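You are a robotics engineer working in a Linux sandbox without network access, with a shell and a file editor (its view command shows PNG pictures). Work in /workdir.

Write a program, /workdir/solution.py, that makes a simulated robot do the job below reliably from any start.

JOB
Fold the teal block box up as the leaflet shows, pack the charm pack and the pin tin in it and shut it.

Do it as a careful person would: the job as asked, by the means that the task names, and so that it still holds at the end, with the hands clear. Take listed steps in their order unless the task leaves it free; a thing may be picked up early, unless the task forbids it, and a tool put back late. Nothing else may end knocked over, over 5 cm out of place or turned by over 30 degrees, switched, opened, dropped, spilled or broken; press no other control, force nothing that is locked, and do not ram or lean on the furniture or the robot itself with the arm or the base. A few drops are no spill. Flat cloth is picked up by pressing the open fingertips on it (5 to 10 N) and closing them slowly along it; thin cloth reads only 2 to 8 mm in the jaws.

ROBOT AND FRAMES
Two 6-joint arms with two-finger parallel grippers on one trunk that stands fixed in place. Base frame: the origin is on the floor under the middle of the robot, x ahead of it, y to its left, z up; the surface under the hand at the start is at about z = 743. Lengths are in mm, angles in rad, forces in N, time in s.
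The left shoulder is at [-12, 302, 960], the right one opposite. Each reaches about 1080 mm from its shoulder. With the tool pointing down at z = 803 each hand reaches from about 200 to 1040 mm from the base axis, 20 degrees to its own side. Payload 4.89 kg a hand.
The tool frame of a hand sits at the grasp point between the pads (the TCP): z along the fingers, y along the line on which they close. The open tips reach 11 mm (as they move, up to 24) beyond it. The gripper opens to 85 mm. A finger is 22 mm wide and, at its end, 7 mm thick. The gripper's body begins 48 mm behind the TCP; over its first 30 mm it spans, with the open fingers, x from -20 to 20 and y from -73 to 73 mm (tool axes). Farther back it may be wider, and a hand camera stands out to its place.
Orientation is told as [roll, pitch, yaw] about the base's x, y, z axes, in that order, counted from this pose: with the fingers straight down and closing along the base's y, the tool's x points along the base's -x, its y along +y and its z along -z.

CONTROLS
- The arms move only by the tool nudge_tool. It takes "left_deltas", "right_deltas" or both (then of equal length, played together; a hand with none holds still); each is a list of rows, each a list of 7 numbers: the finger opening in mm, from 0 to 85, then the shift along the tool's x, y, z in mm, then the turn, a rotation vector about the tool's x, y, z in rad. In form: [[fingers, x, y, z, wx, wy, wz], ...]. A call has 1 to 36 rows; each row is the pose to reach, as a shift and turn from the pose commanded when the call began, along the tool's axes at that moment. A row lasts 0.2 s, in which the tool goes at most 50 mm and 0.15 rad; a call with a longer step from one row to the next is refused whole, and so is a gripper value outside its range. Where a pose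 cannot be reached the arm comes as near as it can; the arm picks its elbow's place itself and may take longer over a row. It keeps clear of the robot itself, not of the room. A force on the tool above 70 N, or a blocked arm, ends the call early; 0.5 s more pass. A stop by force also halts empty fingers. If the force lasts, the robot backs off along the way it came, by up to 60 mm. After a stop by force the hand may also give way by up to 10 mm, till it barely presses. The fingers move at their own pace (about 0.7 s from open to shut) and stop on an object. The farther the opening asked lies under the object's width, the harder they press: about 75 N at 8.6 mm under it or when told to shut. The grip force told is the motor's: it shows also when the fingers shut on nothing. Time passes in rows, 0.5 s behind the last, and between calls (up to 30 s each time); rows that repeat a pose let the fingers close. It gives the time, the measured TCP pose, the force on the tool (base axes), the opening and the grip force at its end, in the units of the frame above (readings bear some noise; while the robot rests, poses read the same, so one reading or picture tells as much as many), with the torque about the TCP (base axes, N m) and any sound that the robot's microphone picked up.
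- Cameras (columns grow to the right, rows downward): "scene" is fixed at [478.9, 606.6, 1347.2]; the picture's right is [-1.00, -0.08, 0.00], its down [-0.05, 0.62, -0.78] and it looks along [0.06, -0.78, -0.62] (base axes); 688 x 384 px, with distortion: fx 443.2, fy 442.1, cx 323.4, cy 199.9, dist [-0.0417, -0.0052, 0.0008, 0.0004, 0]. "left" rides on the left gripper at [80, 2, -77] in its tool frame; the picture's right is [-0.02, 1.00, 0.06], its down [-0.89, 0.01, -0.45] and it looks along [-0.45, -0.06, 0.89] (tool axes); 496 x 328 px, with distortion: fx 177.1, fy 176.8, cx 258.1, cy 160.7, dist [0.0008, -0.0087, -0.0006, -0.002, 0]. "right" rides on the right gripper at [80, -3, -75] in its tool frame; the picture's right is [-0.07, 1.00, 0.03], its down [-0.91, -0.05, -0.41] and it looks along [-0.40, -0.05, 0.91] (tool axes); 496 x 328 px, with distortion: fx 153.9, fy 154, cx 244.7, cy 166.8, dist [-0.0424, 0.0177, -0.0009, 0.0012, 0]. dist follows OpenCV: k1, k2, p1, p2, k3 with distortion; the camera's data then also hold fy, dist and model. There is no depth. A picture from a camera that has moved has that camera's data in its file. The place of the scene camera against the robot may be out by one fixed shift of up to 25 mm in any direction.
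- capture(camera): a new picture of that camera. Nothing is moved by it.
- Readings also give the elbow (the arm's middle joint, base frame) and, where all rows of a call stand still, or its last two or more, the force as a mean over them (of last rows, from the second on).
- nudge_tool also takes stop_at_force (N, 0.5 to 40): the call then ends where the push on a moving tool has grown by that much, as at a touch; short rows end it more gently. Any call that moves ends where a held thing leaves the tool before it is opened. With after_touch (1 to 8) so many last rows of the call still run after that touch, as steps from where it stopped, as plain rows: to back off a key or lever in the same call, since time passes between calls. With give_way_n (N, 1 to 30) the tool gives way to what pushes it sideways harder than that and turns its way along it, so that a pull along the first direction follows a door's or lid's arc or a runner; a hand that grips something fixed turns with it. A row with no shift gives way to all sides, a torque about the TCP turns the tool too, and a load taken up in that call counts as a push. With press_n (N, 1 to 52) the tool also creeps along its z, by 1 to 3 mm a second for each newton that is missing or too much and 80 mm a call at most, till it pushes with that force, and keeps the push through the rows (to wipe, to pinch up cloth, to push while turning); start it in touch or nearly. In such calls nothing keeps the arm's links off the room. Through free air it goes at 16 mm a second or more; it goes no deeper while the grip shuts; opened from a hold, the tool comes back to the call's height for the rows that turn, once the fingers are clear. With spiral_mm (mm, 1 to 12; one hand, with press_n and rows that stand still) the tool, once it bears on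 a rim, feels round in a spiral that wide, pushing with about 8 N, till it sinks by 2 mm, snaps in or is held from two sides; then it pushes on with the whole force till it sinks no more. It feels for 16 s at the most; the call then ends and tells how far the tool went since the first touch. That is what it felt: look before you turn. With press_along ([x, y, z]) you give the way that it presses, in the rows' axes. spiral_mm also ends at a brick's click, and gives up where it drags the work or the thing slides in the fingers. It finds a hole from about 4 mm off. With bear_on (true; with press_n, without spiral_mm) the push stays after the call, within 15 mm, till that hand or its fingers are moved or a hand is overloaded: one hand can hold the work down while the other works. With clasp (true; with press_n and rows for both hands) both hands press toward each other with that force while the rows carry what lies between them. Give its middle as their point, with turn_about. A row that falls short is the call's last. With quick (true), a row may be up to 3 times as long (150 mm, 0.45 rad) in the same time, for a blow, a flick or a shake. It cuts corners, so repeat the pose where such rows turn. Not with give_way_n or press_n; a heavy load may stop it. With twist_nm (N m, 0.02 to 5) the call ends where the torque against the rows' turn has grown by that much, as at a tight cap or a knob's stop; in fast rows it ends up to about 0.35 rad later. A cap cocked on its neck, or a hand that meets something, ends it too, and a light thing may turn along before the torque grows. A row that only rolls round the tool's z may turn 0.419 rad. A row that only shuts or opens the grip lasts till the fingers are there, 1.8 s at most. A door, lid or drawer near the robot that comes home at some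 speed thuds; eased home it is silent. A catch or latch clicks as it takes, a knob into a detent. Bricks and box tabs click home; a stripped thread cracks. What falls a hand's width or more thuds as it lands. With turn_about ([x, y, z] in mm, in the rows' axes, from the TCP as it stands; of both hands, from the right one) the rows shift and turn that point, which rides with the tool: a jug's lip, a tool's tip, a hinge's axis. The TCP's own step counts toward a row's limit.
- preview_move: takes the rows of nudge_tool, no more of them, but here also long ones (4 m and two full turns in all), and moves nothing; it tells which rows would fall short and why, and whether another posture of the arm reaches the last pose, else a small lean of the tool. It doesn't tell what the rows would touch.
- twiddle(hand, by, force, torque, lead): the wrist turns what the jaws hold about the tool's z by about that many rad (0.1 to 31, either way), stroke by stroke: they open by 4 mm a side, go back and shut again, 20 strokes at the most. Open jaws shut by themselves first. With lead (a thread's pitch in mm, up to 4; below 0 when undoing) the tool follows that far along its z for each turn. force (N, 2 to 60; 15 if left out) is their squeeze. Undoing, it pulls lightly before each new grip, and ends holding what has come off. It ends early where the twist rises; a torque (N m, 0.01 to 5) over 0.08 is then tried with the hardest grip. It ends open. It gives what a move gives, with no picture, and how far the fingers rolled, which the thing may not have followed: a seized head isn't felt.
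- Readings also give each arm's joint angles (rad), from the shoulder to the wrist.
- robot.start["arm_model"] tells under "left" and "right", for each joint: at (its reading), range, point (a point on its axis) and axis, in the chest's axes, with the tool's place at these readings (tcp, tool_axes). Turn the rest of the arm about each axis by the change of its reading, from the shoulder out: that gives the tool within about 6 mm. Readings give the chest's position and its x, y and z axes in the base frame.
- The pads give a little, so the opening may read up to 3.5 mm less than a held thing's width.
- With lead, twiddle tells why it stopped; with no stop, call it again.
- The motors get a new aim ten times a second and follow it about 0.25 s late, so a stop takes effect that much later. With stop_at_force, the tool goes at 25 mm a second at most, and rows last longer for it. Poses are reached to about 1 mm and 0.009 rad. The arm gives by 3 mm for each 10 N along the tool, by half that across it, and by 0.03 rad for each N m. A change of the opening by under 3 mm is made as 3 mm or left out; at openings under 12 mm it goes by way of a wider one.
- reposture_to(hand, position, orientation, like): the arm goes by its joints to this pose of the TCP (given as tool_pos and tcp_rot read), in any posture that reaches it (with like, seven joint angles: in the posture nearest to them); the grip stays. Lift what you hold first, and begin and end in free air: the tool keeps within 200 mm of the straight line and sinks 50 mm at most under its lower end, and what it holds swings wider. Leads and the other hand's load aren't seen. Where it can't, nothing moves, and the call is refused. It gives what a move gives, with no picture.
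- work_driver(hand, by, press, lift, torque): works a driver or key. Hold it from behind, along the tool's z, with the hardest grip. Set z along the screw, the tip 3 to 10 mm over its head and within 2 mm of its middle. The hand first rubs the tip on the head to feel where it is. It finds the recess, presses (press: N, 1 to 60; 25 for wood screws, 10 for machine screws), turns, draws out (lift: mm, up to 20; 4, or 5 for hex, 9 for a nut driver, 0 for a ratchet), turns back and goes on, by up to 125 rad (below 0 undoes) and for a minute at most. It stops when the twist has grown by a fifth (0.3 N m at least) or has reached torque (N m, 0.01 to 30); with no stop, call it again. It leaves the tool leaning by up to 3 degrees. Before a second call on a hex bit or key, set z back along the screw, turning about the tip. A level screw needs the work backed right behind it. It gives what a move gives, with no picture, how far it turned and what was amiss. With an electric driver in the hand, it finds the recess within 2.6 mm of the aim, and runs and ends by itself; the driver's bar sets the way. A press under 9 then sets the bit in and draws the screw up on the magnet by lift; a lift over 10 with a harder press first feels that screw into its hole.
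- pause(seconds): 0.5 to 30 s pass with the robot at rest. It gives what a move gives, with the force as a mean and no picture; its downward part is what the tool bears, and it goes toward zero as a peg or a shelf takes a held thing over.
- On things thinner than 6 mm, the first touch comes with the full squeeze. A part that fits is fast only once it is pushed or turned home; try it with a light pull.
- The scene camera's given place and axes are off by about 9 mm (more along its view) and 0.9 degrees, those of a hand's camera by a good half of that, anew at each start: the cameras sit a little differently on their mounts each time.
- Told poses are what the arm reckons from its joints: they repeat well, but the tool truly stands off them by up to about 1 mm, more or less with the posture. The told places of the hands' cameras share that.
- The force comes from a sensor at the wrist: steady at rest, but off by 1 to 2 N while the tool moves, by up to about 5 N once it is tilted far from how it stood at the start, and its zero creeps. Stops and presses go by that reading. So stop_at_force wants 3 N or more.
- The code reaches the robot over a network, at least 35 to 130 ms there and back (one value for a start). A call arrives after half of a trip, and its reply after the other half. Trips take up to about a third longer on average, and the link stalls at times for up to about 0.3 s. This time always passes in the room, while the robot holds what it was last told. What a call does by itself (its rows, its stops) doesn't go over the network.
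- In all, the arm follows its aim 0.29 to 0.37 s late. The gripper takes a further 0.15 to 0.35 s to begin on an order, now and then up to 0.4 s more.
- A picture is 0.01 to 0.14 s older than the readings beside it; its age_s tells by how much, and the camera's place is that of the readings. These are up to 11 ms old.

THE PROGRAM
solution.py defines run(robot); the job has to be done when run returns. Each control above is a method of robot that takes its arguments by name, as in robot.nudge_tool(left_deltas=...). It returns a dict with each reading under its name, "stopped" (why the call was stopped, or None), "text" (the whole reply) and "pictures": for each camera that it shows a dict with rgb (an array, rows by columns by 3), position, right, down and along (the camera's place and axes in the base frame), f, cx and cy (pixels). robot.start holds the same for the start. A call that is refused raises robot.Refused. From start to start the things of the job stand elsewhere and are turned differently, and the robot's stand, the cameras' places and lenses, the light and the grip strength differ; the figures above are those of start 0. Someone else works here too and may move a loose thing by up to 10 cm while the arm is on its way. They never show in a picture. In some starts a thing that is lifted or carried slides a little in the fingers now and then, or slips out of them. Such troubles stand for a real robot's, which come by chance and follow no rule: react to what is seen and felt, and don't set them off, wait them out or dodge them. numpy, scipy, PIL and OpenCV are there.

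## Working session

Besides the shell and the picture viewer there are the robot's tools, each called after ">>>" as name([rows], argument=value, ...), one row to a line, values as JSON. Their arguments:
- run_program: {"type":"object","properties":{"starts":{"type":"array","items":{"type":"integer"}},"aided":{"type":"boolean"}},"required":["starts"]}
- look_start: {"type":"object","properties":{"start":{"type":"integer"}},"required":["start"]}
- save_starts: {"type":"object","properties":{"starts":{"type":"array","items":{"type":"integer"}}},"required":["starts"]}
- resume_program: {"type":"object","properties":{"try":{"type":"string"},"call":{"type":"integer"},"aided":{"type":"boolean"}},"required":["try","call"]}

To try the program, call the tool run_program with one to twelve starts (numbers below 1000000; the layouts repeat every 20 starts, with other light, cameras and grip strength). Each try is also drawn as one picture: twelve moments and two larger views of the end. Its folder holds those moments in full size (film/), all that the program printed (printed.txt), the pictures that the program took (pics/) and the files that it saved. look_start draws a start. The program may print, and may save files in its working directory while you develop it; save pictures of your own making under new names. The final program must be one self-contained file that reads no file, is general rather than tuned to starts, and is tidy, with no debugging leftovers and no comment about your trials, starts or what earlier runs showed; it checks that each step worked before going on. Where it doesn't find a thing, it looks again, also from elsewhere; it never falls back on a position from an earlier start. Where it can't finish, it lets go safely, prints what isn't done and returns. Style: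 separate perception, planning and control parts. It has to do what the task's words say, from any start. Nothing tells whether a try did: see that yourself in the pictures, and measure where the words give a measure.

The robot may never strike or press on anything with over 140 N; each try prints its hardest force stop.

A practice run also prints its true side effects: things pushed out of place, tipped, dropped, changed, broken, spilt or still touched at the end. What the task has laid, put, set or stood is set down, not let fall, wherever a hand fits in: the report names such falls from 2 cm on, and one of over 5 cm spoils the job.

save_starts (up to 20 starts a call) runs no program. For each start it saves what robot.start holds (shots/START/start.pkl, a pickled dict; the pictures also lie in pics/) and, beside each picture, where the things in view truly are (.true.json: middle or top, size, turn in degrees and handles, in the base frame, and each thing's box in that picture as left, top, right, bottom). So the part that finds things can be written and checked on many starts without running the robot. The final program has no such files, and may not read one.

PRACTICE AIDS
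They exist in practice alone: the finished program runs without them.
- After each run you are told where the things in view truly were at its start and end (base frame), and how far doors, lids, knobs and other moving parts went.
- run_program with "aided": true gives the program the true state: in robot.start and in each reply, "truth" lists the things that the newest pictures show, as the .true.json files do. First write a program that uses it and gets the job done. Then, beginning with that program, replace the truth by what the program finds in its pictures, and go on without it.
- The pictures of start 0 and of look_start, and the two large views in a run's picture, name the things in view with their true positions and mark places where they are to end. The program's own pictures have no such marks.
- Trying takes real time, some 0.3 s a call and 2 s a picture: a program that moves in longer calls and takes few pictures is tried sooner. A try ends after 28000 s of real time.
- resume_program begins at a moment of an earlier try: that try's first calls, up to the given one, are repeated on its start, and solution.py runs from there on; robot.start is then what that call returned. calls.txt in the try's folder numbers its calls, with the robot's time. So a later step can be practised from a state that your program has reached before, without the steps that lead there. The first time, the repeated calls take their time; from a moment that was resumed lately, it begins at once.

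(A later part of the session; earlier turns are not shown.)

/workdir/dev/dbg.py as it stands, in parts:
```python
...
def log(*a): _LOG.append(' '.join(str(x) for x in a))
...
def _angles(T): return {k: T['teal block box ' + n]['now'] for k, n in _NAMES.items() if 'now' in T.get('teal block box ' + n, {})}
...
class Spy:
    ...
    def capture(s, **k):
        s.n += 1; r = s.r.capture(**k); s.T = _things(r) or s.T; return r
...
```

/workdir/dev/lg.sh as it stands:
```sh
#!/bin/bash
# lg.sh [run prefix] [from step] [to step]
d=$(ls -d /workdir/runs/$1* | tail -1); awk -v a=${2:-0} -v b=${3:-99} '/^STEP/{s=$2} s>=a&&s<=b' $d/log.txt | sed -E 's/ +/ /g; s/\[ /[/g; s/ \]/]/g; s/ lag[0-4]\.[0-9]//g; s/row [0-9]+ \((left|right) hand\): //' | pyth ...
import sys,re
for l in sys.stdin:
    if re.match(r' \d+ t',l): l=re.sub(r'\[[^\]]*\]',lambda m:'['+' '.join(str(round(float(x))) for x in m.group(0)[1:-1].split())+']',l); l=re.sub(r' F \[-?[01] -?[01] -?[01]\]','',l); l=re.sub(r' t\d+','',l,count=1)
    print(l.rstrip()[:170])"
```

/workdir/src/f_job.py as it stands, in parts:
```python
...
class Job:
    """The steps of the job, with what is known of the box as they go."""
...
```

```bash
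cd /workdir; cat dev/x1.py; cat dev/build.py
```

```text
_mv=Job.move
def _m(self,hand,poses,step=40.):
    _mv(self,hand,poses,step)
    if step==15: self.rig.robot.capture(camera=OTHER[hand]); A=_angles(self.rig.robot.T); log('      ',A.get('back'),A.get('lid'),A.get('flap'))
Job.move=_m
"""build.py [final] [last=N] [from=runs_folder:step] [extra=file] [nocp]"""
import sys, glob, pickle, base64
o=dict(a.split('=') if '=' in a else (a,1) for a in sys.argv[1:])
s=''.join(open(f).read() for f in sorted(glob.glob('/workdir/src/*.py')))
if 'final' not in o:
    res=None
    if 'from' in o:
        t,k=o['from'].split(':'); t=glob.glob(f'/workdir/runs/{t}*')[0]; st=pickle.load(open(t+'/states.pkl','rb'))['states'][int(k)]
        if 'call' in o: st['call']=int(o['call']); st['sync']=1
        res=base64.b64encode(pickle.dumps(st)); print('resume',t.split('/')[-1],'call',st['call'])
    s+=open('/workdir/dev/dbg.py').read()+f"RESUME={res!r}\nLAST={o.get('last',99)}\nCHECKPOINTS={'nocp' not in o}\n"
    if 'extra' in o: s+=open('/workdir/dev/'+o['extra']).read()
compile(s,'solution.py','exec'); open('/workdir/solution.py','w').write(s)
```

```bash
cd /workdir && sed -n 1,180p src/f_job.py
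```

```text
# ---------------------------------------------------------------------------------- the job

BENCH = vec(600, 0, 750)
ATTEMPTS, TRIES = 5, 3    # at a whole step, and at getting a hand to a thing
OPEN_LIDS = ([{'back': back, 'lid': lid, 'flap': 55} for back, lid in product(range(8, 70, 12), range(1, 50, 12))]
             + [{'back': 85, 'lid': lid} for lid in range(55, 90, 8)])
SPRUNG_WALL = {'front': 48, 'top': 44, 'inner': 30}
FRONT_WALLS = [{'front': front, 'top': top, 'inner': inner}
               for (front, top), inner in product(((0, 0), (42, 10), (50, 44)), range(0, 80, 12))]
# The push on an edge, how far beside it the fingers feel for the board, and their height where there is none.
LIFTS = ((15, 6, -2), (19, 2.5, 0.3), (23, 4, -0.7))


class Job:
    """The steps of the job, with what is known of the box as they go."""

    def __init__(self, robot):
        self.rig = Rig(robot)
        self.box = Box.flat(*BENCH, 0)
        self.planner = Planner(self.rig.arms, Frame(BENCH, np.eye(3)))
        self.doubts = ()    # other shapes that the box may have been left in by the step at hand
        self.pinning = None
        self.packed = []

    def steps(self):
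        sides = ((-1, 'left'), (1, 'right'))
        yield 'find the blank', self.survey
        for su, side in sides:
            yield f'fold up the {side} side', partial(self.fold_side, su)
        for (sv, end), (su, side) in product(((1, 'back'), (-1, 'front')), sides):
            yield f'fold in the {side} {end} ear', partial(self.fold_ear, ('ear', su, sv))
        yield 'roll the front wall over and lock it', self.roll_front_wall
        yield 'fold up the back wall', self.fold_back_wall
        for su, side in sides:
            yield f'fold the {side} wing of the lid', partial(self.fold_wing, su)
        yield 'fold the flap of the lid', partial(self.fold_flap, 100, 55)
        yield 'pack the first of the two items', self.pack_next
        yield 'pack the second item', self.pack_next
        yield 'shut the box', self.shut

    # ------------------------------------------------------------------ looking

    def survey(self):
        """Finds the blank, the board and its height, and how the cameras sit on their mounts."""
        views = self.rig.views()
        box = find_box(views, Box.flat(*BENCH, 0), 550, range(0, 360, 3))
        if box is None:
            self.travel(self.planner.lookouts(BENCH + 120 * UP, 0))
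            raise StepFailed('the blank is not seen')
        self.box = fit_box(views, box, dict(x=20, y=20, z=10, yaw=5), TOLD_MOUNTS, WIDE_RADII).box
        self.planner.board = find_board(views, self.box)
        views = []
        for roll in (-1.5, 1.5):
            self.travel(self.planner.lookouts(self.box.frame()((0, 70, 0)), roll))
            views += self.rig.views()
        fit = fit_box(views, self.box, dict(x=10, y=10, z=8, yaw=3), TOLD_MOUNTS, WIDE_RADII)
        if fit.match < 0.8:
            raise StepFailed('the pictures of the blank do not agree')
        self.box = fit.box
        self.box = fit.box.changed({'z': self.feel_bottom() - CARD})
        self.box, self.rig.mounts, _ = fit_box(views, self.box, dict(x=5, y=5, yaw=2), TOLD_MOUNTS, WIDE_RADII)
        self.planner.board = find_board(views, self.box)
        for kind in (PACK, TIN):
            self.look_for(kind, views, self.planner.board.origin, BOARD_REACH)

    def feel_bottom(self):
        """The height of the card in the middle of the bottom."""
        middle = self.box.frame()((0, 0, CARD + tip_length(0)))
        hand = min(HANDS, key=lambda hand: np.linalg.norm(self.rig.arms[hand].base - middle))
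        hover = self.planner.above(hand, middle + UP * HOVER, 0.5)
        self.travel({hand: hover, OTHER[hand]: self.planner.park(OTHER[hand])})
        self.rig.move(hand, [shifted(hover, UP * (12 - HOVER))] * 2, step=25)
        touched = self.rig.feel(hand, [shifted(hover, UP * (-12 - HOVER))], 3, step=1.5)
        height = tip_of(self.rig.aims[hand])[2]
        self.rig.rise(hand, HOVER)
        if not touched:
            raise StepFailed('the blank is not felt')
        return height

    def observe(self, expected=None):
        """Updates the box from new pictures. It should have the expected angles now, but may have others."""
        views = self.rig.views()
        self.box = self.box.changed(expected or {})
        fit = track_box(views, self.box, self.rig.mounts, self.doubts)
        if fit.match < 0.45:
            raise StepFailed('the box does not look as it should')
        self.box = fit.box
        return views

    def look_for(self, kind, views, middle, reach):
        self.planner.items.pop(kind, None)
        item = find_item(views, kind, self.planner.board, middle, reach)
        if item:
            self.planner.items[kind] = item
        return item

    def locate(self, kind):
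        """Where an item was last seen, or else where it is found from a few lookouts."""
        board = self.planner.board
        for along in (0, -220, 220):
            if kind not in self.planner.items:
                self.travel(self.planner.lookouts(board((0, along, 60)), 0))
                self.look_for(kind, self.rig.views(), board.origin, BOARD_REACH)
        if kind not in self.planner.items:
            raise StepFailed(f'the {kind.name} is not seen')
        return self.planner.items[kind]

    # ------------------------------------------------------------------ moving about the box

    def in_room(self, poses):
        return [placed(self.box.frame(), pose) for pose in poses]

    def move(self, hand, poses, step=40.0):
        self.rig.move(hand, self.in_room(poses), step)

    def feel(self, hand, poses, force, step=5.0):
        return self.rig.feel(hand, self.in_room(poses), force, step)

    def tip(self, hand):
        return self.box.frame().local(tip_of(self.rig.pose(hand)))

    def force(self, hand):
        return self.rig.force(hand) @ self.box.frame().axes

    def travel(self, goals):
        for tracks in self.planner.routes(self.rig.aims, goals, self.box):
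            self.rig.move_hands({hand: track + track[-1:] for hand, track in tracks.items()})
            self.rig.check_arrival(tracks)

    def approach(self, goals):
        """Brings the hands to poses in the box's frame. Gives whether the box has stayed in its place."""
        before = self.box.frame()
        self.travel({hand: placed(before, pose) for hand, pose in goals.items()})
        self.observe()
        return all(np.linalg.norm(self.box.frame()(pose.origin) - before(pose.origin)) < 15 for pose in goals.values())

    def get_ready(self, strokes):
        """Brings one hand over the start of the best stroke and pins the card with the other."""
        for _ in range(TRIES):
            _, hand, stroke, pin = self.planner.choose(self.box, strokes, self.rig.aims, self.pinning)
            if pin is None:
                self.travel({hand: self.in_room(stroke.poses())[0]})
                return hand, stroke
            self.unpin()
            if self.approach({hand: stroke.poses()[0], OTHER[hand]: shifted(pin, UP * HOVER)}):
                self.pin(OTHER[hand], pin)
                return hand, stroke
        raise StepFailed('the box keeps moving')

    def pin(self, hand, pose):
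        self.move(hand, [shifted(pose, UP * 3)], step=22)
        self.pinning, self.box['on_lid'] = hand, tip_of(pose)[1] > BACK_V
        if self.rig.bear_down(hand, 44) < 18:
            raise StepFailed('the card is not pinned')

    def unpin(self):
        hand, self.pinning, self.box['on_lid'] = self.pinning, None, False
        if hand:
            self.rig.rise(hand, HOVER + 15)

    def withdraw(self):
        """Sets down what the hands hold, and takes them up off the box."""
        self.pinning, self.box['on_lid'] = None, False
        for hand in HANDS:
            if self.rig.is_gripping(hand):
                self.rig.set_down(hand, 250)
            self.rig.rise(hand, max(10, HOVER + 10 - self.tip(hand)[2]))
        if self.doubts:
            self.observe()

    # ------------------------------------------------------------------ folding

    def press_on_edge(self, hand, stroke, pose_at, force):
        """Moves the fingers' back against a panel's edge till it pushes back. Gives how deep they then aim."""
        free, depth, push = self.force(hand), -1.5, 0.0
        while push < force - 2 and depth < force * 0.7:
            depth += min(4, (force - push) * 0.35)
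            self.move(hand, [pose_at(depth)], step=4)
            push = (self.force(hand) - free) @ stroke.outward
        return depth
```

```bash
cd /workdir && sed -n 180,447p src/f_job.py
```

```text
        return depth

    def lift_edge(self, hand, stroke, ajar):
        """Drags a flat panel's edge up by friction, so far that it will stay ajar by this angle."""
        for force, beside, height in LIFTS:
            self.move(hand, [stroke.at(stroke.length + beside, 5)] * 2, step=25)
            free = self.force(hand)
            self.feel(hand, [stroke.at(stroke.length + beside, -3.5)], 3, step=1)
            if self.tip(hand)[2] - stroke.floor > -2:
                height = self.tip(hand)[2] - stroke.floor
            self.move(hand, [stroke.at(stroke.length + beside, height)])
            depth = self.press_on_edge(hand, stroke, partial(stroke.lifting, height, 0), force)
            self.move(hand, [stroke.lifting(height, 28, depth), stroke.lifting(height, 46, depth - 1)])
            if (self.force(hand) - free) @ stroke.outward > 3:
                return
            self.move(hand, [stroke.at(stroke.length + 11, 35), stroke.poses()[0]])
            self.observe()
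            if self.box[stroke.panel] > ajar:
                return
        raise StepFailed('the edge of the card does not come up')

    def crease(self, strokes, force, expected):
        """Folds a panel over and lets it spring back. Gives the angle at which it rests."""
        hand, stroke = self.get_ready(strokes)
        before = {name: self.box[name] for name in expected}
        self.doubts = [expected] + [{**before, stroke.panel: angle} for angle in range(0, 70, 10)]
        if self.box[stroke.panel] < 18:
            self.lift_edge(hand, stroke, 13)
        first = np.clip(self.box[stroke.panel], 16, 50)
        self.move(hand, [stroke.at(stroke.length + 11, 35)] * 2 + [stroke.carrying(first, -6)] * 2, step=25)
        depth = self.press_on_edge(hand, stroke, partial(stroke.carrying, first), 13)
        self.move(hand, stroke.fold(first, depth), step=12)
        if force:
            self.rig.press_down(hand, force)
        self.move(hand, stroke.ease() + stroke.poses()[:1] * 2)
        self.rig.resync(hand)
        self.observe(expected)
        return self.box[stroke.panel]

    def fold_side(self, su):
        strokes = crease_strokes(('side', su), SIDE_EDGE - SIDE_U, 168, (0, -22, 22, -42, 42, -65, 65))
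        if self.crease(strokes, 40, {('side', su): 85, ('ear', su, 1): -36, ('ear', su, -1): -36}) < 68:
            raise StepFailed('the side does not stand up')

    def fold_wing(self, su):
        if self.crease(crease_strokes(('wing', su), WING_EDGE - WING_U, 185, (255, 215)), 14, {('wing', su): 95}) < 80:
            raise StepFailed('the wing does not stand up')

    def fold_flap(self, angle, rest):
        if self.crease(crease_strokes('flap', FLAP_EDGE - FLAP_V, angle, (0, -35, 35)), 0, {'flap': rest}) < 0.7 * rest:
            raise StepFailed('the flap does not stand up')

    def fold_ear(self, panel):
        hand, stroke = self.get_ready(ear_strokes(panel, self.box))
        self.doubts = [{panel: angle} for angle in range(-40, 21, 10)]
        self.move(hand, stroke.sweep(), step=25)
        self.rig.set_width(hand, stroke.GAP)
        self.rig.set_width(hand, stroke.WIDTH)
        self.move(hand, stroke.leave() + stroke.leave()[-1:], step=20)
        self.observe({panel: 90})
        if self.box[panel] < 45:
            raise StepFailed('the ear still stands out')

    def roll_front_wall(self):
        if self.box['front'] < 30:
            self.crease_front_wall()
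        hand, stroke = self.get_ready(roll_strokes())
        if self.box['front'] < 30:
            raise StepFailed('the front wall does not come up')
        self.rig.sounds = ''
        self.move(hand, stroke.poses()[1:3], step=15)
        try:
            self.move(hand, stroke.rolling(), step=6)
            self.pinch_walls(hand)
            self.box = self.box.changed(TRAY)
            self.press_tabs_home(hand, stroke)
        finally:
            self.rig.set_width(hand, stroke.WIDTH)
        self.rig.move_hands({each: [shifted(self.rig.aims[each], UP * CARRY)] * 2 for each in HANDS}, step=25)
        if 'click' not in self.rig.sounds:
            self.box = self.box.changed({**SPRUNG_WALL, 'inner': 66})
            raise StepFailed('the tabs do not click home')
        self.doubts = ()
        self.observe()

    def crease_front_wall(self):
        """Stands the wall up and presses its top flat, then lets both spring back."""
        hand, stroke = self.get_ready(raise_strokes())
        self.doubts = FRONT_WALLS
        if self.box['top'] + self.box['inner'] < 18:
            self.lift_edge(hand, stroke.opener, 18)
            self.move(hand, stroke.opening(), step=25)
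        self.move(hand, stroke.get_under(), step=25)
        self.move(hand, stroke.raising(), step=12)
        self.move(hand, stroke.flattening(), step=6)
        self.rig.press_down(hand, 34)
        self.rig.rise(hand, 30)
        self.move(hand, stroke.letting_go(), step=25)
        self.box = self.box.changed(SPRUNG_WALL)
        self.unpin()

    def pinch_walls(self, hand):
        """Squeezes the inner wall against the front wall, lifting it where its tabs drag on the bottom."""
        self.rig.set_width(hand, 4.0)
        for _ in range(12):
            if self.rig.pose(hand).width < 11:
                break
            self.rig.move(hand, [shifted(self.rig.aims[hand], self.box.frame().axes @ (0, -0.5, 2))] * 3)
        if self.force(hand)[2] < 0:
            self.rig.relax(hand)

    def press_tabs_home(self, hand, stroke):
        """The other hand bears on the wall's top; the tabs sink into their slots as this hand lets go."""
        self.unpin()
        press = self.planner.press_beside(hand, self.rig.aims[hand], self.box.frame(), stroke.presses)
        if not press:
            raise StepFailed('no hand can press on the front wall')
        self.travel({OTHER[hand]: shifted(press, UP * OVER_RIM)})
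        self.rig.move(OTHER[hand], [shifted(press, UP * 6)], step=20)
        self.rig.bear_down(OTHER[hand], 36)
        self.rig.set_width(hand, 24.0)
        self.rig.rise(OTHER[hand], OVER_RIM + 15)

    def fold_back_wall(self):
        """Swings the back wall up by the lid's flap, and lays the lid down again for its wings."""
        if self.box['flap'] < 20:
            self.fold_flap(56, 28)
        hand, stroke = self.get_ready(swing_strokes())
        self.doubts = [{'back': angle} for angle in range(1, 50, 6)]
        self.move(hand, [stroke.astride(35), stroke.astride(0)], step=20)
        self.rig.set_width(hand, 0.0)
        if not self.rig.is_gripping(hand):
            raise StepFailed('the flap is not between the fingers')
        self.move(hand, stroke.swing(), step=32)
        self.move(hand, stroke.swing()[::-1], step=32)
        self.rig.set_width(hand, stroke.WIDTH)
        self.move(hand, [stroke.astride(35), shifted(stroke.astride(35), UP * 80)], step=25)
        self.observe({'back': 7, 'flap': 35})

    # ------------------------------------------------------------------ packing

    def pack_next(self):
        """Packs the item that is harder to reach, since it has the lesser choice of places in the box."""
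        self.unpin()
        items = [self.locate(kind) for kind in (PACK, TIN) if kind not in self.packed]
        kind = max(items, key=lambda item: self.planner.choose_fetch(self.box, item, self.rig.aims).cost).kind
        hand, lean, grasp = self.reach_for(kind)
        self.pick_up(hand, kind, grasp)
        self.put_in(hand, kind, lean)
        self.packed.append(kind)

    def reach_for(self, kind):
        """Brings an open hand over an item. Gives the hand, its lean and the pose for the grasp."""
        for _ in range(TRIES):
            item = self.locate(kind)
            _, hand, yaw, lean, aside = self.planner.choose_fetch(self.box, item, self.rig.aims)
            grasp = self.planner.holding(item.foot, yaw, lean, kind.size)
            self.travel({hand: shifted(grasp, UP * CARRY)._replace(width=OPEN), OTHER[hand]: aside})
            seen = self.look_for(kind, self.rig.views(), item.foot, 140)
            if seen and np.linalg.norm(seen.foot - item.foot) < 12:
                yaw += (seen.yaw - item.yaw + 45) % 90 - 45
                return hand, lean, self.planner.holding(seen.foot, yaw, lean, kind.size)._replace(width=OPEN)
        raise StepFailed(f'the {kind.name} keeps moving')

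    def pick_up(self, hand, kind, grasp):
        self.rig.move(hand, [shifted(grasp, UP * 28)] * 2, step=25)
        self.rig.feel(hand, [shifted(grasp, UP * -22)], 4, step=4)
        if self.rig.aims[hand].origin[2] > grasp.origin[2]:
            raise StepFailed(f'the fingers do not get down beside the {kind.name}')
        self.rig.rise(hand, tip_length(kind.size) - tip_length(OPEN) + 4)
        self.rig.grip_lightly(hand, kind.size)
        self.rig.move(hand, [shifted(self.rig.aims[hand], UP * height) for height in (3, 7, 13, 23, CARRY)], step=20)
        if not self.rig.is_held_open(hand):
            raise StepFailed(f'the {kind.name} is not in the fingers')

    def put_in(self, hand, kind, lean):
        for _ in range(TRIES):
            place = self.planner.place_for(self.box, kind, hand, lean, self.rig.aims)[1]
            if place and self.approach({hand: shifted(place, UP * CARRY)._replace(width=self.rig.aims[hand].width)}):
                break
        else:
            raise StepFailed('the hand does not get over the box')
        self.move(hand, [shifted(place, UP * 18)._replace(width=self.rig.aims[hand].width)] * 2, step=15)
        self.rig.set_down(hand, 30)
        self.rig.rise(hand, CARRY + 20)
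        seen = self.look_for(kind, self.observe(), self.box.frame()(UP * CARD), 160)
        if not (seen and self.box.holds(seen.foot)):
            raise StepFailed(f'the {kind.name} is not seen in the box')

    # ------------------------------------------------------------------ shutting

    def shut(self):
        for _ in range(TRIES):
            rear, push, tuck = self.planner.choose_pushers(self.box)
            fore = OTHER[rear]
            if self.approach({rear: push.poses()[0], fore: tuck.poses()[0]}):
                break
        else:
            raise StepFailed('the box keeps moving')
        self.doubts = OPEN_LIDS
        self.bring_lid_over(rear, push, fore, tuck)
        self.tuck_flap_in(rear, push, fore, tuck)
        self.move(fore, [tuck.on_top(77)], step=5)
        self.feel(fore, [tuck.on_top(RIM - 12)], 22, step=4)
        is_down = self.tip(fore)[2] < tip_of(tuck.on_top(RIM + 4))[2]
        self.move(rear, [push.behind_wall(20), push.behind_wall(30, HOVER + 20)])
        self.rig.rise(fore, HOVER)
        self.travel(self.planner.lookouts(self.box.frame().origin, 0))
        self.observe({'back': 88, 'lid': 94, 'flap': 88})
        if not is_down or self.box['back'] + self.box['lid'] < 170:
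            raise StepFailed('the lid does not stay down')

    def lift_lid(self, hand, push):
        """Takes the lid up by its corner with a light push; a hard one would fold it before the back wall rises."""
        self.move(hand, [push.behind_flap(45)] + [push.lifting(push.RISE[0], -35)] * 2, step=20)
        free, depth = self.force(hand), -1.0
        for angle in push.RISE:
            self.move(hand, [push.lifting(angle, depth)], step=15)
            along_lid = (self.force(hand) - free)[1:] @ heading(angle)
            depth = min(depth + np.clip(4.5 - along_lid, -4, 3.5), 13 + angle / 3)

    def bring_lid_over(self, rear, push, fore, tuck):
        self.move(fore, [tuck.before_wall(12), tuck.before_wall(1)], step=20)
        self.lift_lid(rear, push)
        self.move(rear, [push.on_lid(*angles) for angles in push.ARC], step=18)
        self.move(fore, [tuck.before_wall(42), tuck.poses()[3]])
        self.move(rear, [push.on_lid(90, 60), push.on_lid(90, push.AJAR)], step=8)
        self.observe({'back': 90, 'lid': push.AJAR})
        if self.box['back'] + self.box['lid'] < 150:
            raise StepFailed('the lid has not come over')

    def tuck_flap_in(self, rear, push, fore, tuck):
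        self.move(fore, [tuck.astride(push.AJAR, 62, 22)], step=20)
        self.move(fore, [tuck.astride(push.AJAR, 62)], step=6)
        self.move(rear, [push.on_lid(90, 55), push.behind_wall(35, 100), push.behind_wall(35), push.behind_wall(10)])
        self.move(rear, [push.behind_wall(0)], step=5)
        for flap in (116, 128, 138):
            self.move(fore, tuck.bending(flap), step=3)
            if not self.feel(fore, tuck.lowering(flap), 8, step=3):
                return
        raise StepFailed('the flap does not go in behind the front wall')


def attempt(job, step):
    """Does a step, anew if need be. Gives why it failed, or None."""
    job.doubts, job.planner.caution = (), 1.0
    for _ in range(ATTEMPTS):
        try:
            return step()
        except StepFailed as failure:
            reason = failure
        if isinstance(reason, NoPlan):
            job.planner.caution *= 0.6
        with suppress(StepFailed):
            job.withdraw()
    return reason


def run(robot):
    job = Job(robot)
    steps = list(job.steps())
    for index, (name, step) in enumerate(steps):
        reason = attempt(job, step)
        if reason:
            print(f'Could not {name}: {reason}.')
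            print('Not done: ' + '; '.join(name for name, _ in steps[index:]) + '.')
            return
    print('The box is folded, packed and shut.')
```

```bash
cd /workdir && sed -n 225,382p src/d_plan.py
```

```text
        return [self.edge_at(vec(FRONT_V, CARD / 2) + radius * heading(180 - angle), self.LEAN)
                for angle, radius in self.ARC]

    def flattening(self):
        return [self.edge_at((-71, z), lean) for z, lean in ((62, self.LEAN), (55, -10), (48, 0), (48, 0))]

    def letting_go(self):
        return [self.edge_at(point, -12) for point in ((-150, 73), (-175, HOVER))]

    def poses(self):
        return (self.opener.poses()[:2] + self.get_under() + self.raising()[::3] + self.flattening()[-1:]
                + self.letting_go()[-1:])


class RollOver(Pusher):
    """One open finger sweeps the inner wall down over the front ears; the other backs the front wall up."""

    WIDTH = 56.0
    ARC = ((-10, 44, -25), (20, 43, -22), (45, 42, -14), (65, 41, -6), (86, 40, 0))
    pins, shapes = WallRaise.pins, WallRaise.shapes
    presses = [(across, FRONT_V + 6.5, RIM) for across in (-40, 40, -60, 60)]

    def before_wall(self, z):
        return self.jaws_at((-185, z), -20, self.WIDTH)

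    def rolling(self):
        path = [self.jaws_at((-109, 52), -35, self.WIDTH)]
        for angle, radius, lean in self.ARC:
            inner = vec(FRONT_V + 6.5, RIM - 0.5) + radius * heading(-angle) + CARD / 2 * heading(90 - angle)
            width = (inner[0] - FRONT_V + 2.5) / cos(lean)
            path.append(self.jaws_at(inner - width / 2 * heading(-lean), lean, width))
        return path

    def poses(self):
        return [self.before_wall(HOVER), self.before_wall(60)] + self.rolling()


def heading(angle):
    return vec(cos(angle), sin(angle))


def lid_point(back, lid, distance):
    """The point (v, z) of the lid's middle plane at this distance from its crease."""
    return vec(BACK_V, CARD / 2) + WALL * heading(back) + distance * heading(back + lid)


class LidPush(Pusher):
    """From behind: brings the lid over, and then backs up the box while the lid is shut."""

    LEAN, AJAR = 25.0, 69.0
    RISE = (0.6, 0.6, 0.6, 0.6, 1.5, 2.5, 2.5, 5, 9, 14, 20, 26)
    ARC = ((35, 5), (45, 10), (60, 18), (75, 27), (88, 40), (90, 50))

    def on_lid(self, back, lid):
        """The lid's front corner rides on the fingers' side, till its face meets their end."""
        if back + lid < 90 - self.LEAN:
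            return self.edge_at(lid_point(back, lid, LID + CARD / 2) - 28 * heading(90 - self.LEAN), self.LEAN)
        reach = np.interp(back + lid, (65, 102, 159), (135, 104, 110))
        return self.edge_at(lid_point(back, lid, reach) + CARD / 2 * heading(back + lid - 90), self.LEAN)

    def behind_flap(self, z):
        return self.edge_at((FLAP_V + 45, z), self.LEAN)

    def lifting(self, angle, depth):
        """The fingers' end is so far under the front corner of the lid, straight at this angle.

        They begin nearly upright, to get below that corner even where it lies low.
        """
        return self.edge_at(lid_point(angle, 0, LID + CARD / 2 - depth), min(self.LEAN, 10 * angle))

    def behind_wall(self, off, z=45.0):
        return self.edge_at((BACK_V + CARD / 2 + off, z), 10)

    def poses(self):
        return [self.behind_flap(HOVER + 40), self.behind_flap(45), self.lifting(self.RISE[0], -35), self.on_lid(60, 18),
                self.on_lid(90, 50), self.on_lid(90, self.AJAR), self.behind_wall(35), self.behind_wall(0)]


class FlapTuck(Pusher):
    """From the front: keeps the box from sliding; then one finger holds the lid while the other bends the flap in."""

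    LEAN, WIDTH, WIDE = -22.0, 42.0, 72.0

    def at(self, point):
        return self.jaws_at(point, self.LEAN, self.WIDTH)

    def before_wall(self, off, z=40.0):
        return self.jaws_at((FRONT_V - CARD / 2 - 8 - off, z), -33, 0.0)

    def astride(self, lid, flap, up=0.0):
        """The fingers' ends touch the lid and the flap, which stand at these angles."""
        panels = np.c_[-heading(90 + lid), heading(90 + lid + flap)]
        faces = CARD / 2 * np.c_[heading(lid), heading(lid + flap)]
        distances = np.linalg.solve(panels * (1, -1), self.WIDTH * heading(-self.LEAN) - faces @ (1, -1))
        return self.at(lid_point(90, lid, LID) + (panels * distances + faces).mean(1) + (0, up))

    def bending(self, flap):
        return [self.astride(70.5, angle) for angle in (85, 100, flap)]

    def lowering(self, flap):
        return [self.astride(75.5, flap - 3), self.astride(81, 98)]

    def on_top(self, z):
        """One finger stays on the lid, at this height; the other opens clear of the front wall."""
        return self.jaws_at((-39, z) - self.WIDE / 2 * heading(-self.LEAN), self.LEAN, self.WIDE)

    def poses(self):
        return [self.before_wall(12, HOVER), *[self.before_wall(1)] * 3, self.at((-150, 125)),
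                self.astride(69, 62), self.lowering(116)[-1], self.on_top(RIM)]


def costing(stroke, cost):
    stroke.cost = cost
    return stroke


def crease_strokes(panel, length, angle, places):
    return [costing(Crease(panel, length, angle, along, flip, lean), 0.2 * rank + abs(lean) / 4)
            for (rank, along), flip, lean in product(enumerate(places), (0, 180), (0, -12, 12))]


def raise_strokes():
    return [costing(WallRaise(across, tilt, flip), abs(across) / 12 + abs(tilt) / 4)
            for across, flip, tilt in product((0, -12, 12, -45, 45), (0, 180), (0, -8, 8, -15, 15, -21, 21, -27, 27))]


def roll_strokes():
    return [costing(RollOver(across, tilt, flip), abs(across) / 25 + abs(tilt) / 8)
            for across, flip, tilt in product((-20, 20, -35, 35, -48, 48), (0, 180), (0, -10, 10, -20, 20))]


def ear_strokes(panel, box):
    wall = 90 - box['side', panel[1]]
    return [costing(EarPinch(panel, box, flip, tilt, *leans), rank + abs(tilt) / 7)
            for flip, tilt, (rank, leans) in product((0, 180), (0, -12, 12),
                                                     enumerate([(wall, wall), (-12, wall), (-22, -5)]))]


def swing_strokes():
    return [costing(LidSwing(across, flip, tilt, lean), abs(across) / 25 + abs(tilt) / 20 + (40 - lean) / 10)
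            for across, flip, tilt, lean in product((0, -35, 35), (0, 180), (0, -15, 15, -28, 28), (40, 28))]


def gap(balls, others):
    """The least distance between two sets of balls."""
    if not len(others):
        return np.inf
    return (cdist(balls[:, :3], others[:, :3]) - balls[:, 3:] - others[:, 3]).min()


def card_balls(*boxes):
    return at_height(np.vstack([box.raised_points() for box in boxes]), CARD / 2)


Plan = namedtuple('Plan', 'cost hand stroke pin')
Fetch = namedtuple('Fetch', 'cost hand yaw lean aside')
```

```bash
cd /workdir && cat dev/dbg.py; bash dev/lg.sh 061_start315 8 14 | cut -c1-220 | tail -60
```

```text
# ======== development wrapper
import pickle, base64, time as _time, traceback
np.set_printoptions(suppress=True, precision=1, linewidth=200)
_NAMES = {'front': 'front wall', 'top': 'wall top', 'inner': 'inner wall', 'back': 'back wall', 'lid': 'lid', 'flap': 'lid flap'}
for _su, _s in ((-1, 'left'), (1, 'right')):
    _NAMES['side', _su] = _s + ' side'; _NAMES['wing', _su] = _s + ' lid wing'
    _NAMES['ear', _su, 1] = _s + ' back ear'; _NAMES['ear', _su, -1] = _s + ' front ear'
_LOG = []
def log(*a): _LOG.append(' '.join(str(x) for x in a))
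def _things(rep):
    t = rep.get('truth') or []
    if isinstance(t, dict):
        return {x['name']: x for v in t.values() for x in (v['things'] if isinstance(v, dict) else v if isinstance(v, list) else [])}
    return {x['name']: x for x in t}
def _short(n): return ''.join(w[0] for w in n.split())
def _angles(T): return {k: T['teal block box ' + n]['now'] for k, n in _NAMES.items() if 'now' in T.get('teal block box ' + n, {})}
def _true_place(T):
    piv = {'back wall': (0, 86.5), 'front wall': (0, -86.5), 'left side': (-81.5, 0), 'right side': (81.5, 0)}
    A = [(0, 0)]; b = T['teal block box']; B = [b['centre'][:2]]
    for n, uv in piv.items():
        if 'teal block box ' + n in T: A.append(uv); B.append(T['teal block box ' + n]['pivot'][:2])
    A = np.array(A, float); B = np.array(B); a = A - A.mean(0); c = B - B.mean(0)
    th = np.degrees(np.arctan2((a[:, 0] * c[:, 1] - a[:, 1] * c[:, 0]).sum(), (a * c).sum()))
    return vec(B.mean(0) - turn(UP * th)[:2, :2] @ A.mean(0), b['foot_top_z'][0]), th
class Spy:
    def __init__(s, robot, first):
        s.r = robot; s.start = robot.start; s.Refused = robot.Refused; s.n = first; s.T = _things(robot.start); s.job = None; s.prev = {}
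    def capture(s, **k):
        s.n += 1; r = s.r.capture(**k); s.T = _things(r) or s.T; return r
    def pause(s, **k):
        s.n += 1; return s.r.pause(**k)
    def nudge_tool(s, **k):
        s.n += 1; r = s.r.nudge_tool(**k); s.T = _things(r); j = s.job; fr = j.box.frame(); o = []
        for h in HANDS:
            if h + '_deltas' in k:
                row = k[h + '_deltas'][-1]; a = j.rig.aims[h]; p = read_pose(r, h)
                o += [h[0] + str(len(k[h + '_deltas'])), fr.local(tip_of(p)), 'lag%.1f' % np.linalg.norm(a.origin + a.axes @ row[1:4] - p.origin), 'F', vec(r[h + '_force']) @ fr.axes] + (['w%.1f/%.0f g%.0f' % (p.width, row[0], r[h + '_grip_force'])] if p.width > 1 else [])
        A = _angles(s.T); ch = ['%s=%.0f' % (_short(_NAMES[n]), a) for n, a in A.items() if abs(a - s.prev.get(n, 0)) > 1.5]
        s.prev.update({n: a for n, a in A.items() if abs(a - s.prev.get(n, 0)) > 1.5}); tilt = s.T.get('teal block box', {}).get('tilt') or 0
        log('  ', s.n, 't%.0f' % r['time_s'], *o, *ch, 'tilt%s' % tilt if tilt > 1 else '', r.get('heard') or '', (r['stopped'] or '').replace('the force on the tool changed by as much as was asked', 'FELT;').split(';')[0][11:90])
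        return r
def _report(job, tag):
    T = job.rig.robot.T; b = job.box; o = [tag]
    if 'teal block box' in T:
        p, th = _true_place(T); o += ['err', -b.frame().local(p), '%.1f' % ((b['yaw'] - th + 180) % 360 - 180)]
    else: o += [b.frame().origin, '%.1f' % b['yaw']]
    A = _angles(T)
    o += ['%s %.0f%s' % (_short(n), b[k], '/%.0f' % A[k] if k in A else '') for k, n in _NAMES.items() if (abs(b[k] - A[k]) > 3 if k in A else b[k] and not A)]
    for k, it in job.planner.items.items():
        if k.name in T and 'item' in tag: o += [k.name[:3], it.foot[:2] - T[k.name]['centre'][:2]]
    log(*o)
_track = track_box
def track_box(views, box, *a, **k):
    t = _time.process_time(); f = _track(views, box, *a, **k); log('   match %.2f cpu %.1f' % (f.match, _time.process_time() - t)); return f
_observe = Job.observe
def _obs(self, *a, **k):
    _SEEN.append((self.rig.robot.n, dict(self.box), (a[0] if a else None, self.doubts), {x: y for x, y in self.rig.reply.items() if x not in ('pictures', 'truth', 'text')}, tuple(self.rig.mounts)))
    try: return _observe(self, *a, **k)
    finally: _report(self, '   OBS %d' % self.rig.robot.n); _TRUE[self.rig.robot.n] = self.rig.robot.T
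Job.observe = _obs; _SEEN = []; _TRUE = {}
def _dump(j):
    return dict(box=dict(j.box), board=tuple(j.planner.board), items=[(k.name, it.foot, it.yaw) for k, it in j.planner.items.items()], pinning=j.pinning, packed=[k.name for k in j.packed], mounts=tuple(j.rig.mounts), aims={h: tuple(p) for h, p in j.rig.aims.items()},
                start={k: j.rig.robot.start[k] for k in ('arm_model', 'chest position')})
def run(robot):
    st = pickle.loads(base64.b64decode(RESUME)) if RESUME else None
    spy = Spy(robot, st['call'] if st else 0)
    if st: spy.start = {**st['start'], **robot.start}
    job = spy.job = Job(spy); states = {}
    if st:
        job.box = Box({'on_lid': False, **st['box']}); job.packed = [k for k in (PACK, TIN) if k.name in st.get('packed', ())]; job.planner.board = Frame(*st['board']); job.pinning = st['pinning']; job.rig.mounts = Mounts(*st['mounts']); job.rig.aims = {h: Pose(*p) for h, p in st['aims'].items()}
        for n, f, y in st['items']: k = PACK if n == PACK.name else TIN; job.planner.items[k] = Item(k, f, y)
        if st.get('sync'): job.rig.aims = {h: job.rig.pose(h)._replace(width=job.rig.pose(h).width * (job.rig.pose(h).width > 4)) for h in HANDS}
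    done = []; t0 = _time.time()
    try:
        for i, (name, step) in enumerate(job.steps()):
            if st and i < st['step']: continue
            if i and CHECKPOINTS:
                job.rig.reply = spy.pause(seconds=0.5); states[i] = dict(_dump(job), call=spy.n, step=i)
            if i > LAST: break
            log('STEP', i, name, 'call', spy.n)
            def logged(step=step):
                try: return step()
                except StepFailed as e: log('FAILED', e); print('step', i, 'failed:', str(e)[:100]); raise
            reason = attempt(job, logged); _report(job, 'END item' if i in (0, 12, 13) else 'END')
            if reason: print('GAVE UP', name); break
        else: print('ALL DONE')
    except Exception: print(traceback.format_exc()[-900:])
    finally:
        print('t=%.0f calls=%d real=%.0f' % (job.rig.reply['time_s'], spy.n, _time.time() - t0))
        open('log.txt', 'w').write('\n'.join(_LOG) + '\n'); pickle.dump(dict(states=states, seen=_SEEN, true=_TRUE, start=_dump(job)['start']), open('states.pkl', 'wb'))
_look = Job.look_for
def _lk(self, kind, *a):
    it = _look(self, kind, *a); T = self.rig.robot.T.get(kind.name)
    log('   ITEM', kind.name, *([self.box.frame().local(it.foot), 'err', it.foot[:2] - T['centre'][:2], (it.yaw - T['yaw'] + 45) % 90 - 45] if it and T else [it and it.foot])); return it
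Job.look_for = _lk
 354 r1 [188 -287 5] w59.2/59 g0
 355 r1 [188 -287 5] w56.3/56 g0
 356 r1 [188 -287 4] w53.1/53 g0
 357 r1 [188 -287 4] w50.5/50 g0
 358 r1 [188 -287 5] w56.8/47 g1
 359 r1 [188 -287 4] w48.7/44 g24
 360 r4 [188 -287 4] w48.7/44 g25
 361 r7 [189 -288 81] F [0 0 -2] w48.7/44 g25
 362 r11 [0 34 87] w48.7/44 g25
 match 0.89 cpu 0.2
 OBS 365 err [0.6 -0.1 -0.1] 0.1 wt 87/93 iw 92/86 llw 87/97 rlw 108/97 rbe 94/88
 366 r6 [0 34 27] w48.7/44 g25
 367 r11 [0 34 7] lag11.6 w48.7/44 g24 FELT
 368 r1 [0 34 10] w62.1/62 g0
 369 r4 [0 34 108] w62.1/62 g0
 match 0.88 cpu 0.2
 OBS 372 err [0.4 -0.7 -0.1] 0.1 wt 87/93 iw 92/86 llw 87/97 rlw 108/97 rbe 94/88
 ITEM pin tin [1.7 35. 3.] err [0.5 3.5] -12.0
END item err [0.4 -0.7 -0.1] 0.1 wt 87/93 iw 92/86 llw 87/97 rlw 108/97 rbe 94/88 cha [0.7 -0.6] pin [0.5 3.5]
STEP 14 shut the box call 373
 374 l23 [0 357 136] F [0 -2 1] r23 [0 -108 100]
 match 0.68 cpu 0.5
 OBS 377 err [-0.5 2.2 -0.1] 1.2 wt 87/93 iw 92/86 lf 56/51 llw 104/97 rbe 93/88
 378 r5 [1 -97 39]
 379 l6 [0 341 10] F [0 -2 0]
 380 l28 [0 14 121] F [0 -2 1] bw=6 l=2
 381 r5 [0 -150 125] w42.3/42 g0
 382 l6 [0 -6 91] F [0 -2 0]
 match 0.73 cpu 0.8
 OBS 385 err [-0.9 0.1 -0.1] 0.9 wt 87/93 iw 92/86 bw -14/6 l -11/2 lfe 86/90 rbe 91/88 rfe 84/90
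FAILED the lid has not come over
 386 l2 [-1 -3 110] F [0 -2 0]
 387 r2 [1 -147 135] w42.3/42 g0
 match 0.66 cpu 0.6
 OBS 390 err [-1.1 0.3 -0.1] 1.6 wt 87/93 iw 92/86 rbe 92/88 rfe 84/90
 391 l14 [1 357 135] F [0 -2 0] r14 [0 -108 100] lf=67
 match 0.67 cpu 0.9
 OBS 394 err [-0.2 1.4 -0.1] 0.7 wt 87/93 iw 92/86 llw 102/97 rbe 92/88
 395 r5 [0 -98 40]
 396 l6 [1 341 9] F [0 -2 1]
 397 l28 [0 15 121] wt=93 bw=90 l=48 lbe=90 rbe=90
 398 r5 [0 -150 125] w41.5/42 g0
 399 l6 [0 -6 91] F [0 -1 2] l=67
 match 0.72 cpu 0.5
 OBS 402 err [-1. 0.3 -0.1] 0.2 wt 87/93 iw 92/86 llw 104/97 rlw 100/97
 403 r4 [0 -71 122] w41.5/42 g0
 404 r4 [1 -71 101] w41.5/42 g0
 405 l8 [0 109 43]
 406 l3 [0 98 43]
 407 r11 [0 -47 89] F [-1 -4 2] w43.2/42 g3 bw=88 l=74 lf=114
 408 r9 [0 -58 68] w42.0/42 g1 l=83 lf=94
 409 r4 [0 -73 64] F [-1 1 2] w72.5/72 g1 lf=92
 410 r9 [0 -72 36] lag5.1 F [-3 -2 12] w72.8/72 g4 l=95 lf=85
 411 l3 [0 129 118]
 412 r4 [0 -72 130] w72.5/72 g0
 413 l15 [-43 160 155]
 414 r26 [4 -166 156]
 match 0.76 cpu 0.6
 OBS 417 [510.1 175.7 740.9] 2.7 wt 87/93 iw 92/86 l 98/94 llw 104/97 lbe 85/90
END [510.1 175.7 740.9] 2.7 wt 87/93 iw 92/86 l 98/94 llw 104/97 lbe 85/90
```

```bash
cd /workdir && cat > dev/x1.py <<'EOF'
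_mv=Job.move
def _m(self,hand,poses,step=40.):
    for ps in ([[p] for p in poses] if step==18 else [poses]):
        _mv(self,hand,ps,step)
        if step in (15,18):
            self.rig.robot.capture(camera='scene'); A=_angles(self.rig.robot.T); log('      ',A.get('back'),A.get('lid'),A.get('flap'),A.get(('ear',1,1)),A.get(('ear',-1,1)),A.get(('wing',1)),A.get(('wing',-1)),A.get(('side',1)),A.get(('side',-1)))
Job.move=_m
ATTEMPTS=1
EOF
python3 dev/build.py from=061_start315:14 extra=x1.py; bash dev/lg.sh 064 | cut -c1-200 | head -40
```

```text
resume 061_start315 call 373
STEP 14 shut the box call 374
 375 l23 [0 358 136] F [0 -2 1] r23 [1 -108 100] fw=90 wt=93 iw=86 lf=51 ls=90 llw=97 lbe=88 rs=90 rlw=97 rbe=88
 match 0.69 cpu 0.5
 OBS 378 err [-0.6 2.3 -0.1] 0.8 wt 87/93 iw 92/86 lf 56/51 llw 104/97 rbe 93/88
 379 r5 [1 -97 40]
 380 l9 [0 350 3]
 381 l3 [0 316 3] lf=82
 None 0.1 81.6
 383 l1 [0 313 3] lf=86
 None 0.0 85.5
 385 l1 [0 311 3] F [0 2 0] lf=87
 None 0.0 87.2
 387 l1 [0 310 4] F [-1 6 2]
 None -0.0 87.6
 389 l2 [0 311 5] lf=77
 None 0.9 77.4
 391 l2 [0 308 7] F [0 5 0] lf=66
 None 1.4 66.3
 393 l1 [0 308 7] F [0 5 0]
 None 1.4 66.3
 395 l1 [0 308 16] F [0 3 0] lf=64
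 None 1.4 63.7
 397 l1 [0 305 31] F [0 6 1] l=3 lf=62
 None 2.9 62.2
 399 l2 [0 303 49] F [0 3 1] lf=57
 None 3.1 56.7
 401 l2 [0 296 70] F [0 4 2] l=6
 None 5.8 56.7
 403 l2 [0 287 91] F [0 5 4]
 None 7.3 56.7
 405 l20 [-1 15 122] F [0 -2 1] l=108 lf=52 llw=107 lbe=162 rlw=107 rbe=162
 406 r4 [1 -97 40]
 407 l6 [0 -6 92] l=114 lbe=170 rbe=170
 match 0.56 cpu 0.9
 OBS 410 err [0.2 1.6 -0.1] 0.4 wt 87/93 iw 92/86 l 82/114 lf 57/52 lbe 89/171 rlw 99/106 rbe 93/171
 411 r5 [1 -71 123] w42.3/42 g0 bw=46 llw=105 rlw=105
 412 r4 [0 -71 102] w42.3/42 g0
 413 l8 [0 109 44] bw=36 l=107 lf=72 lbe=165 rbe=165
 414 l3 [0 99 44] F [0 2 1] bw=32 lf=80
 415 r11 [0 -46 89] F [0 -3 2] w42.3/42 g0 bw=16 l=121 lf=99
```

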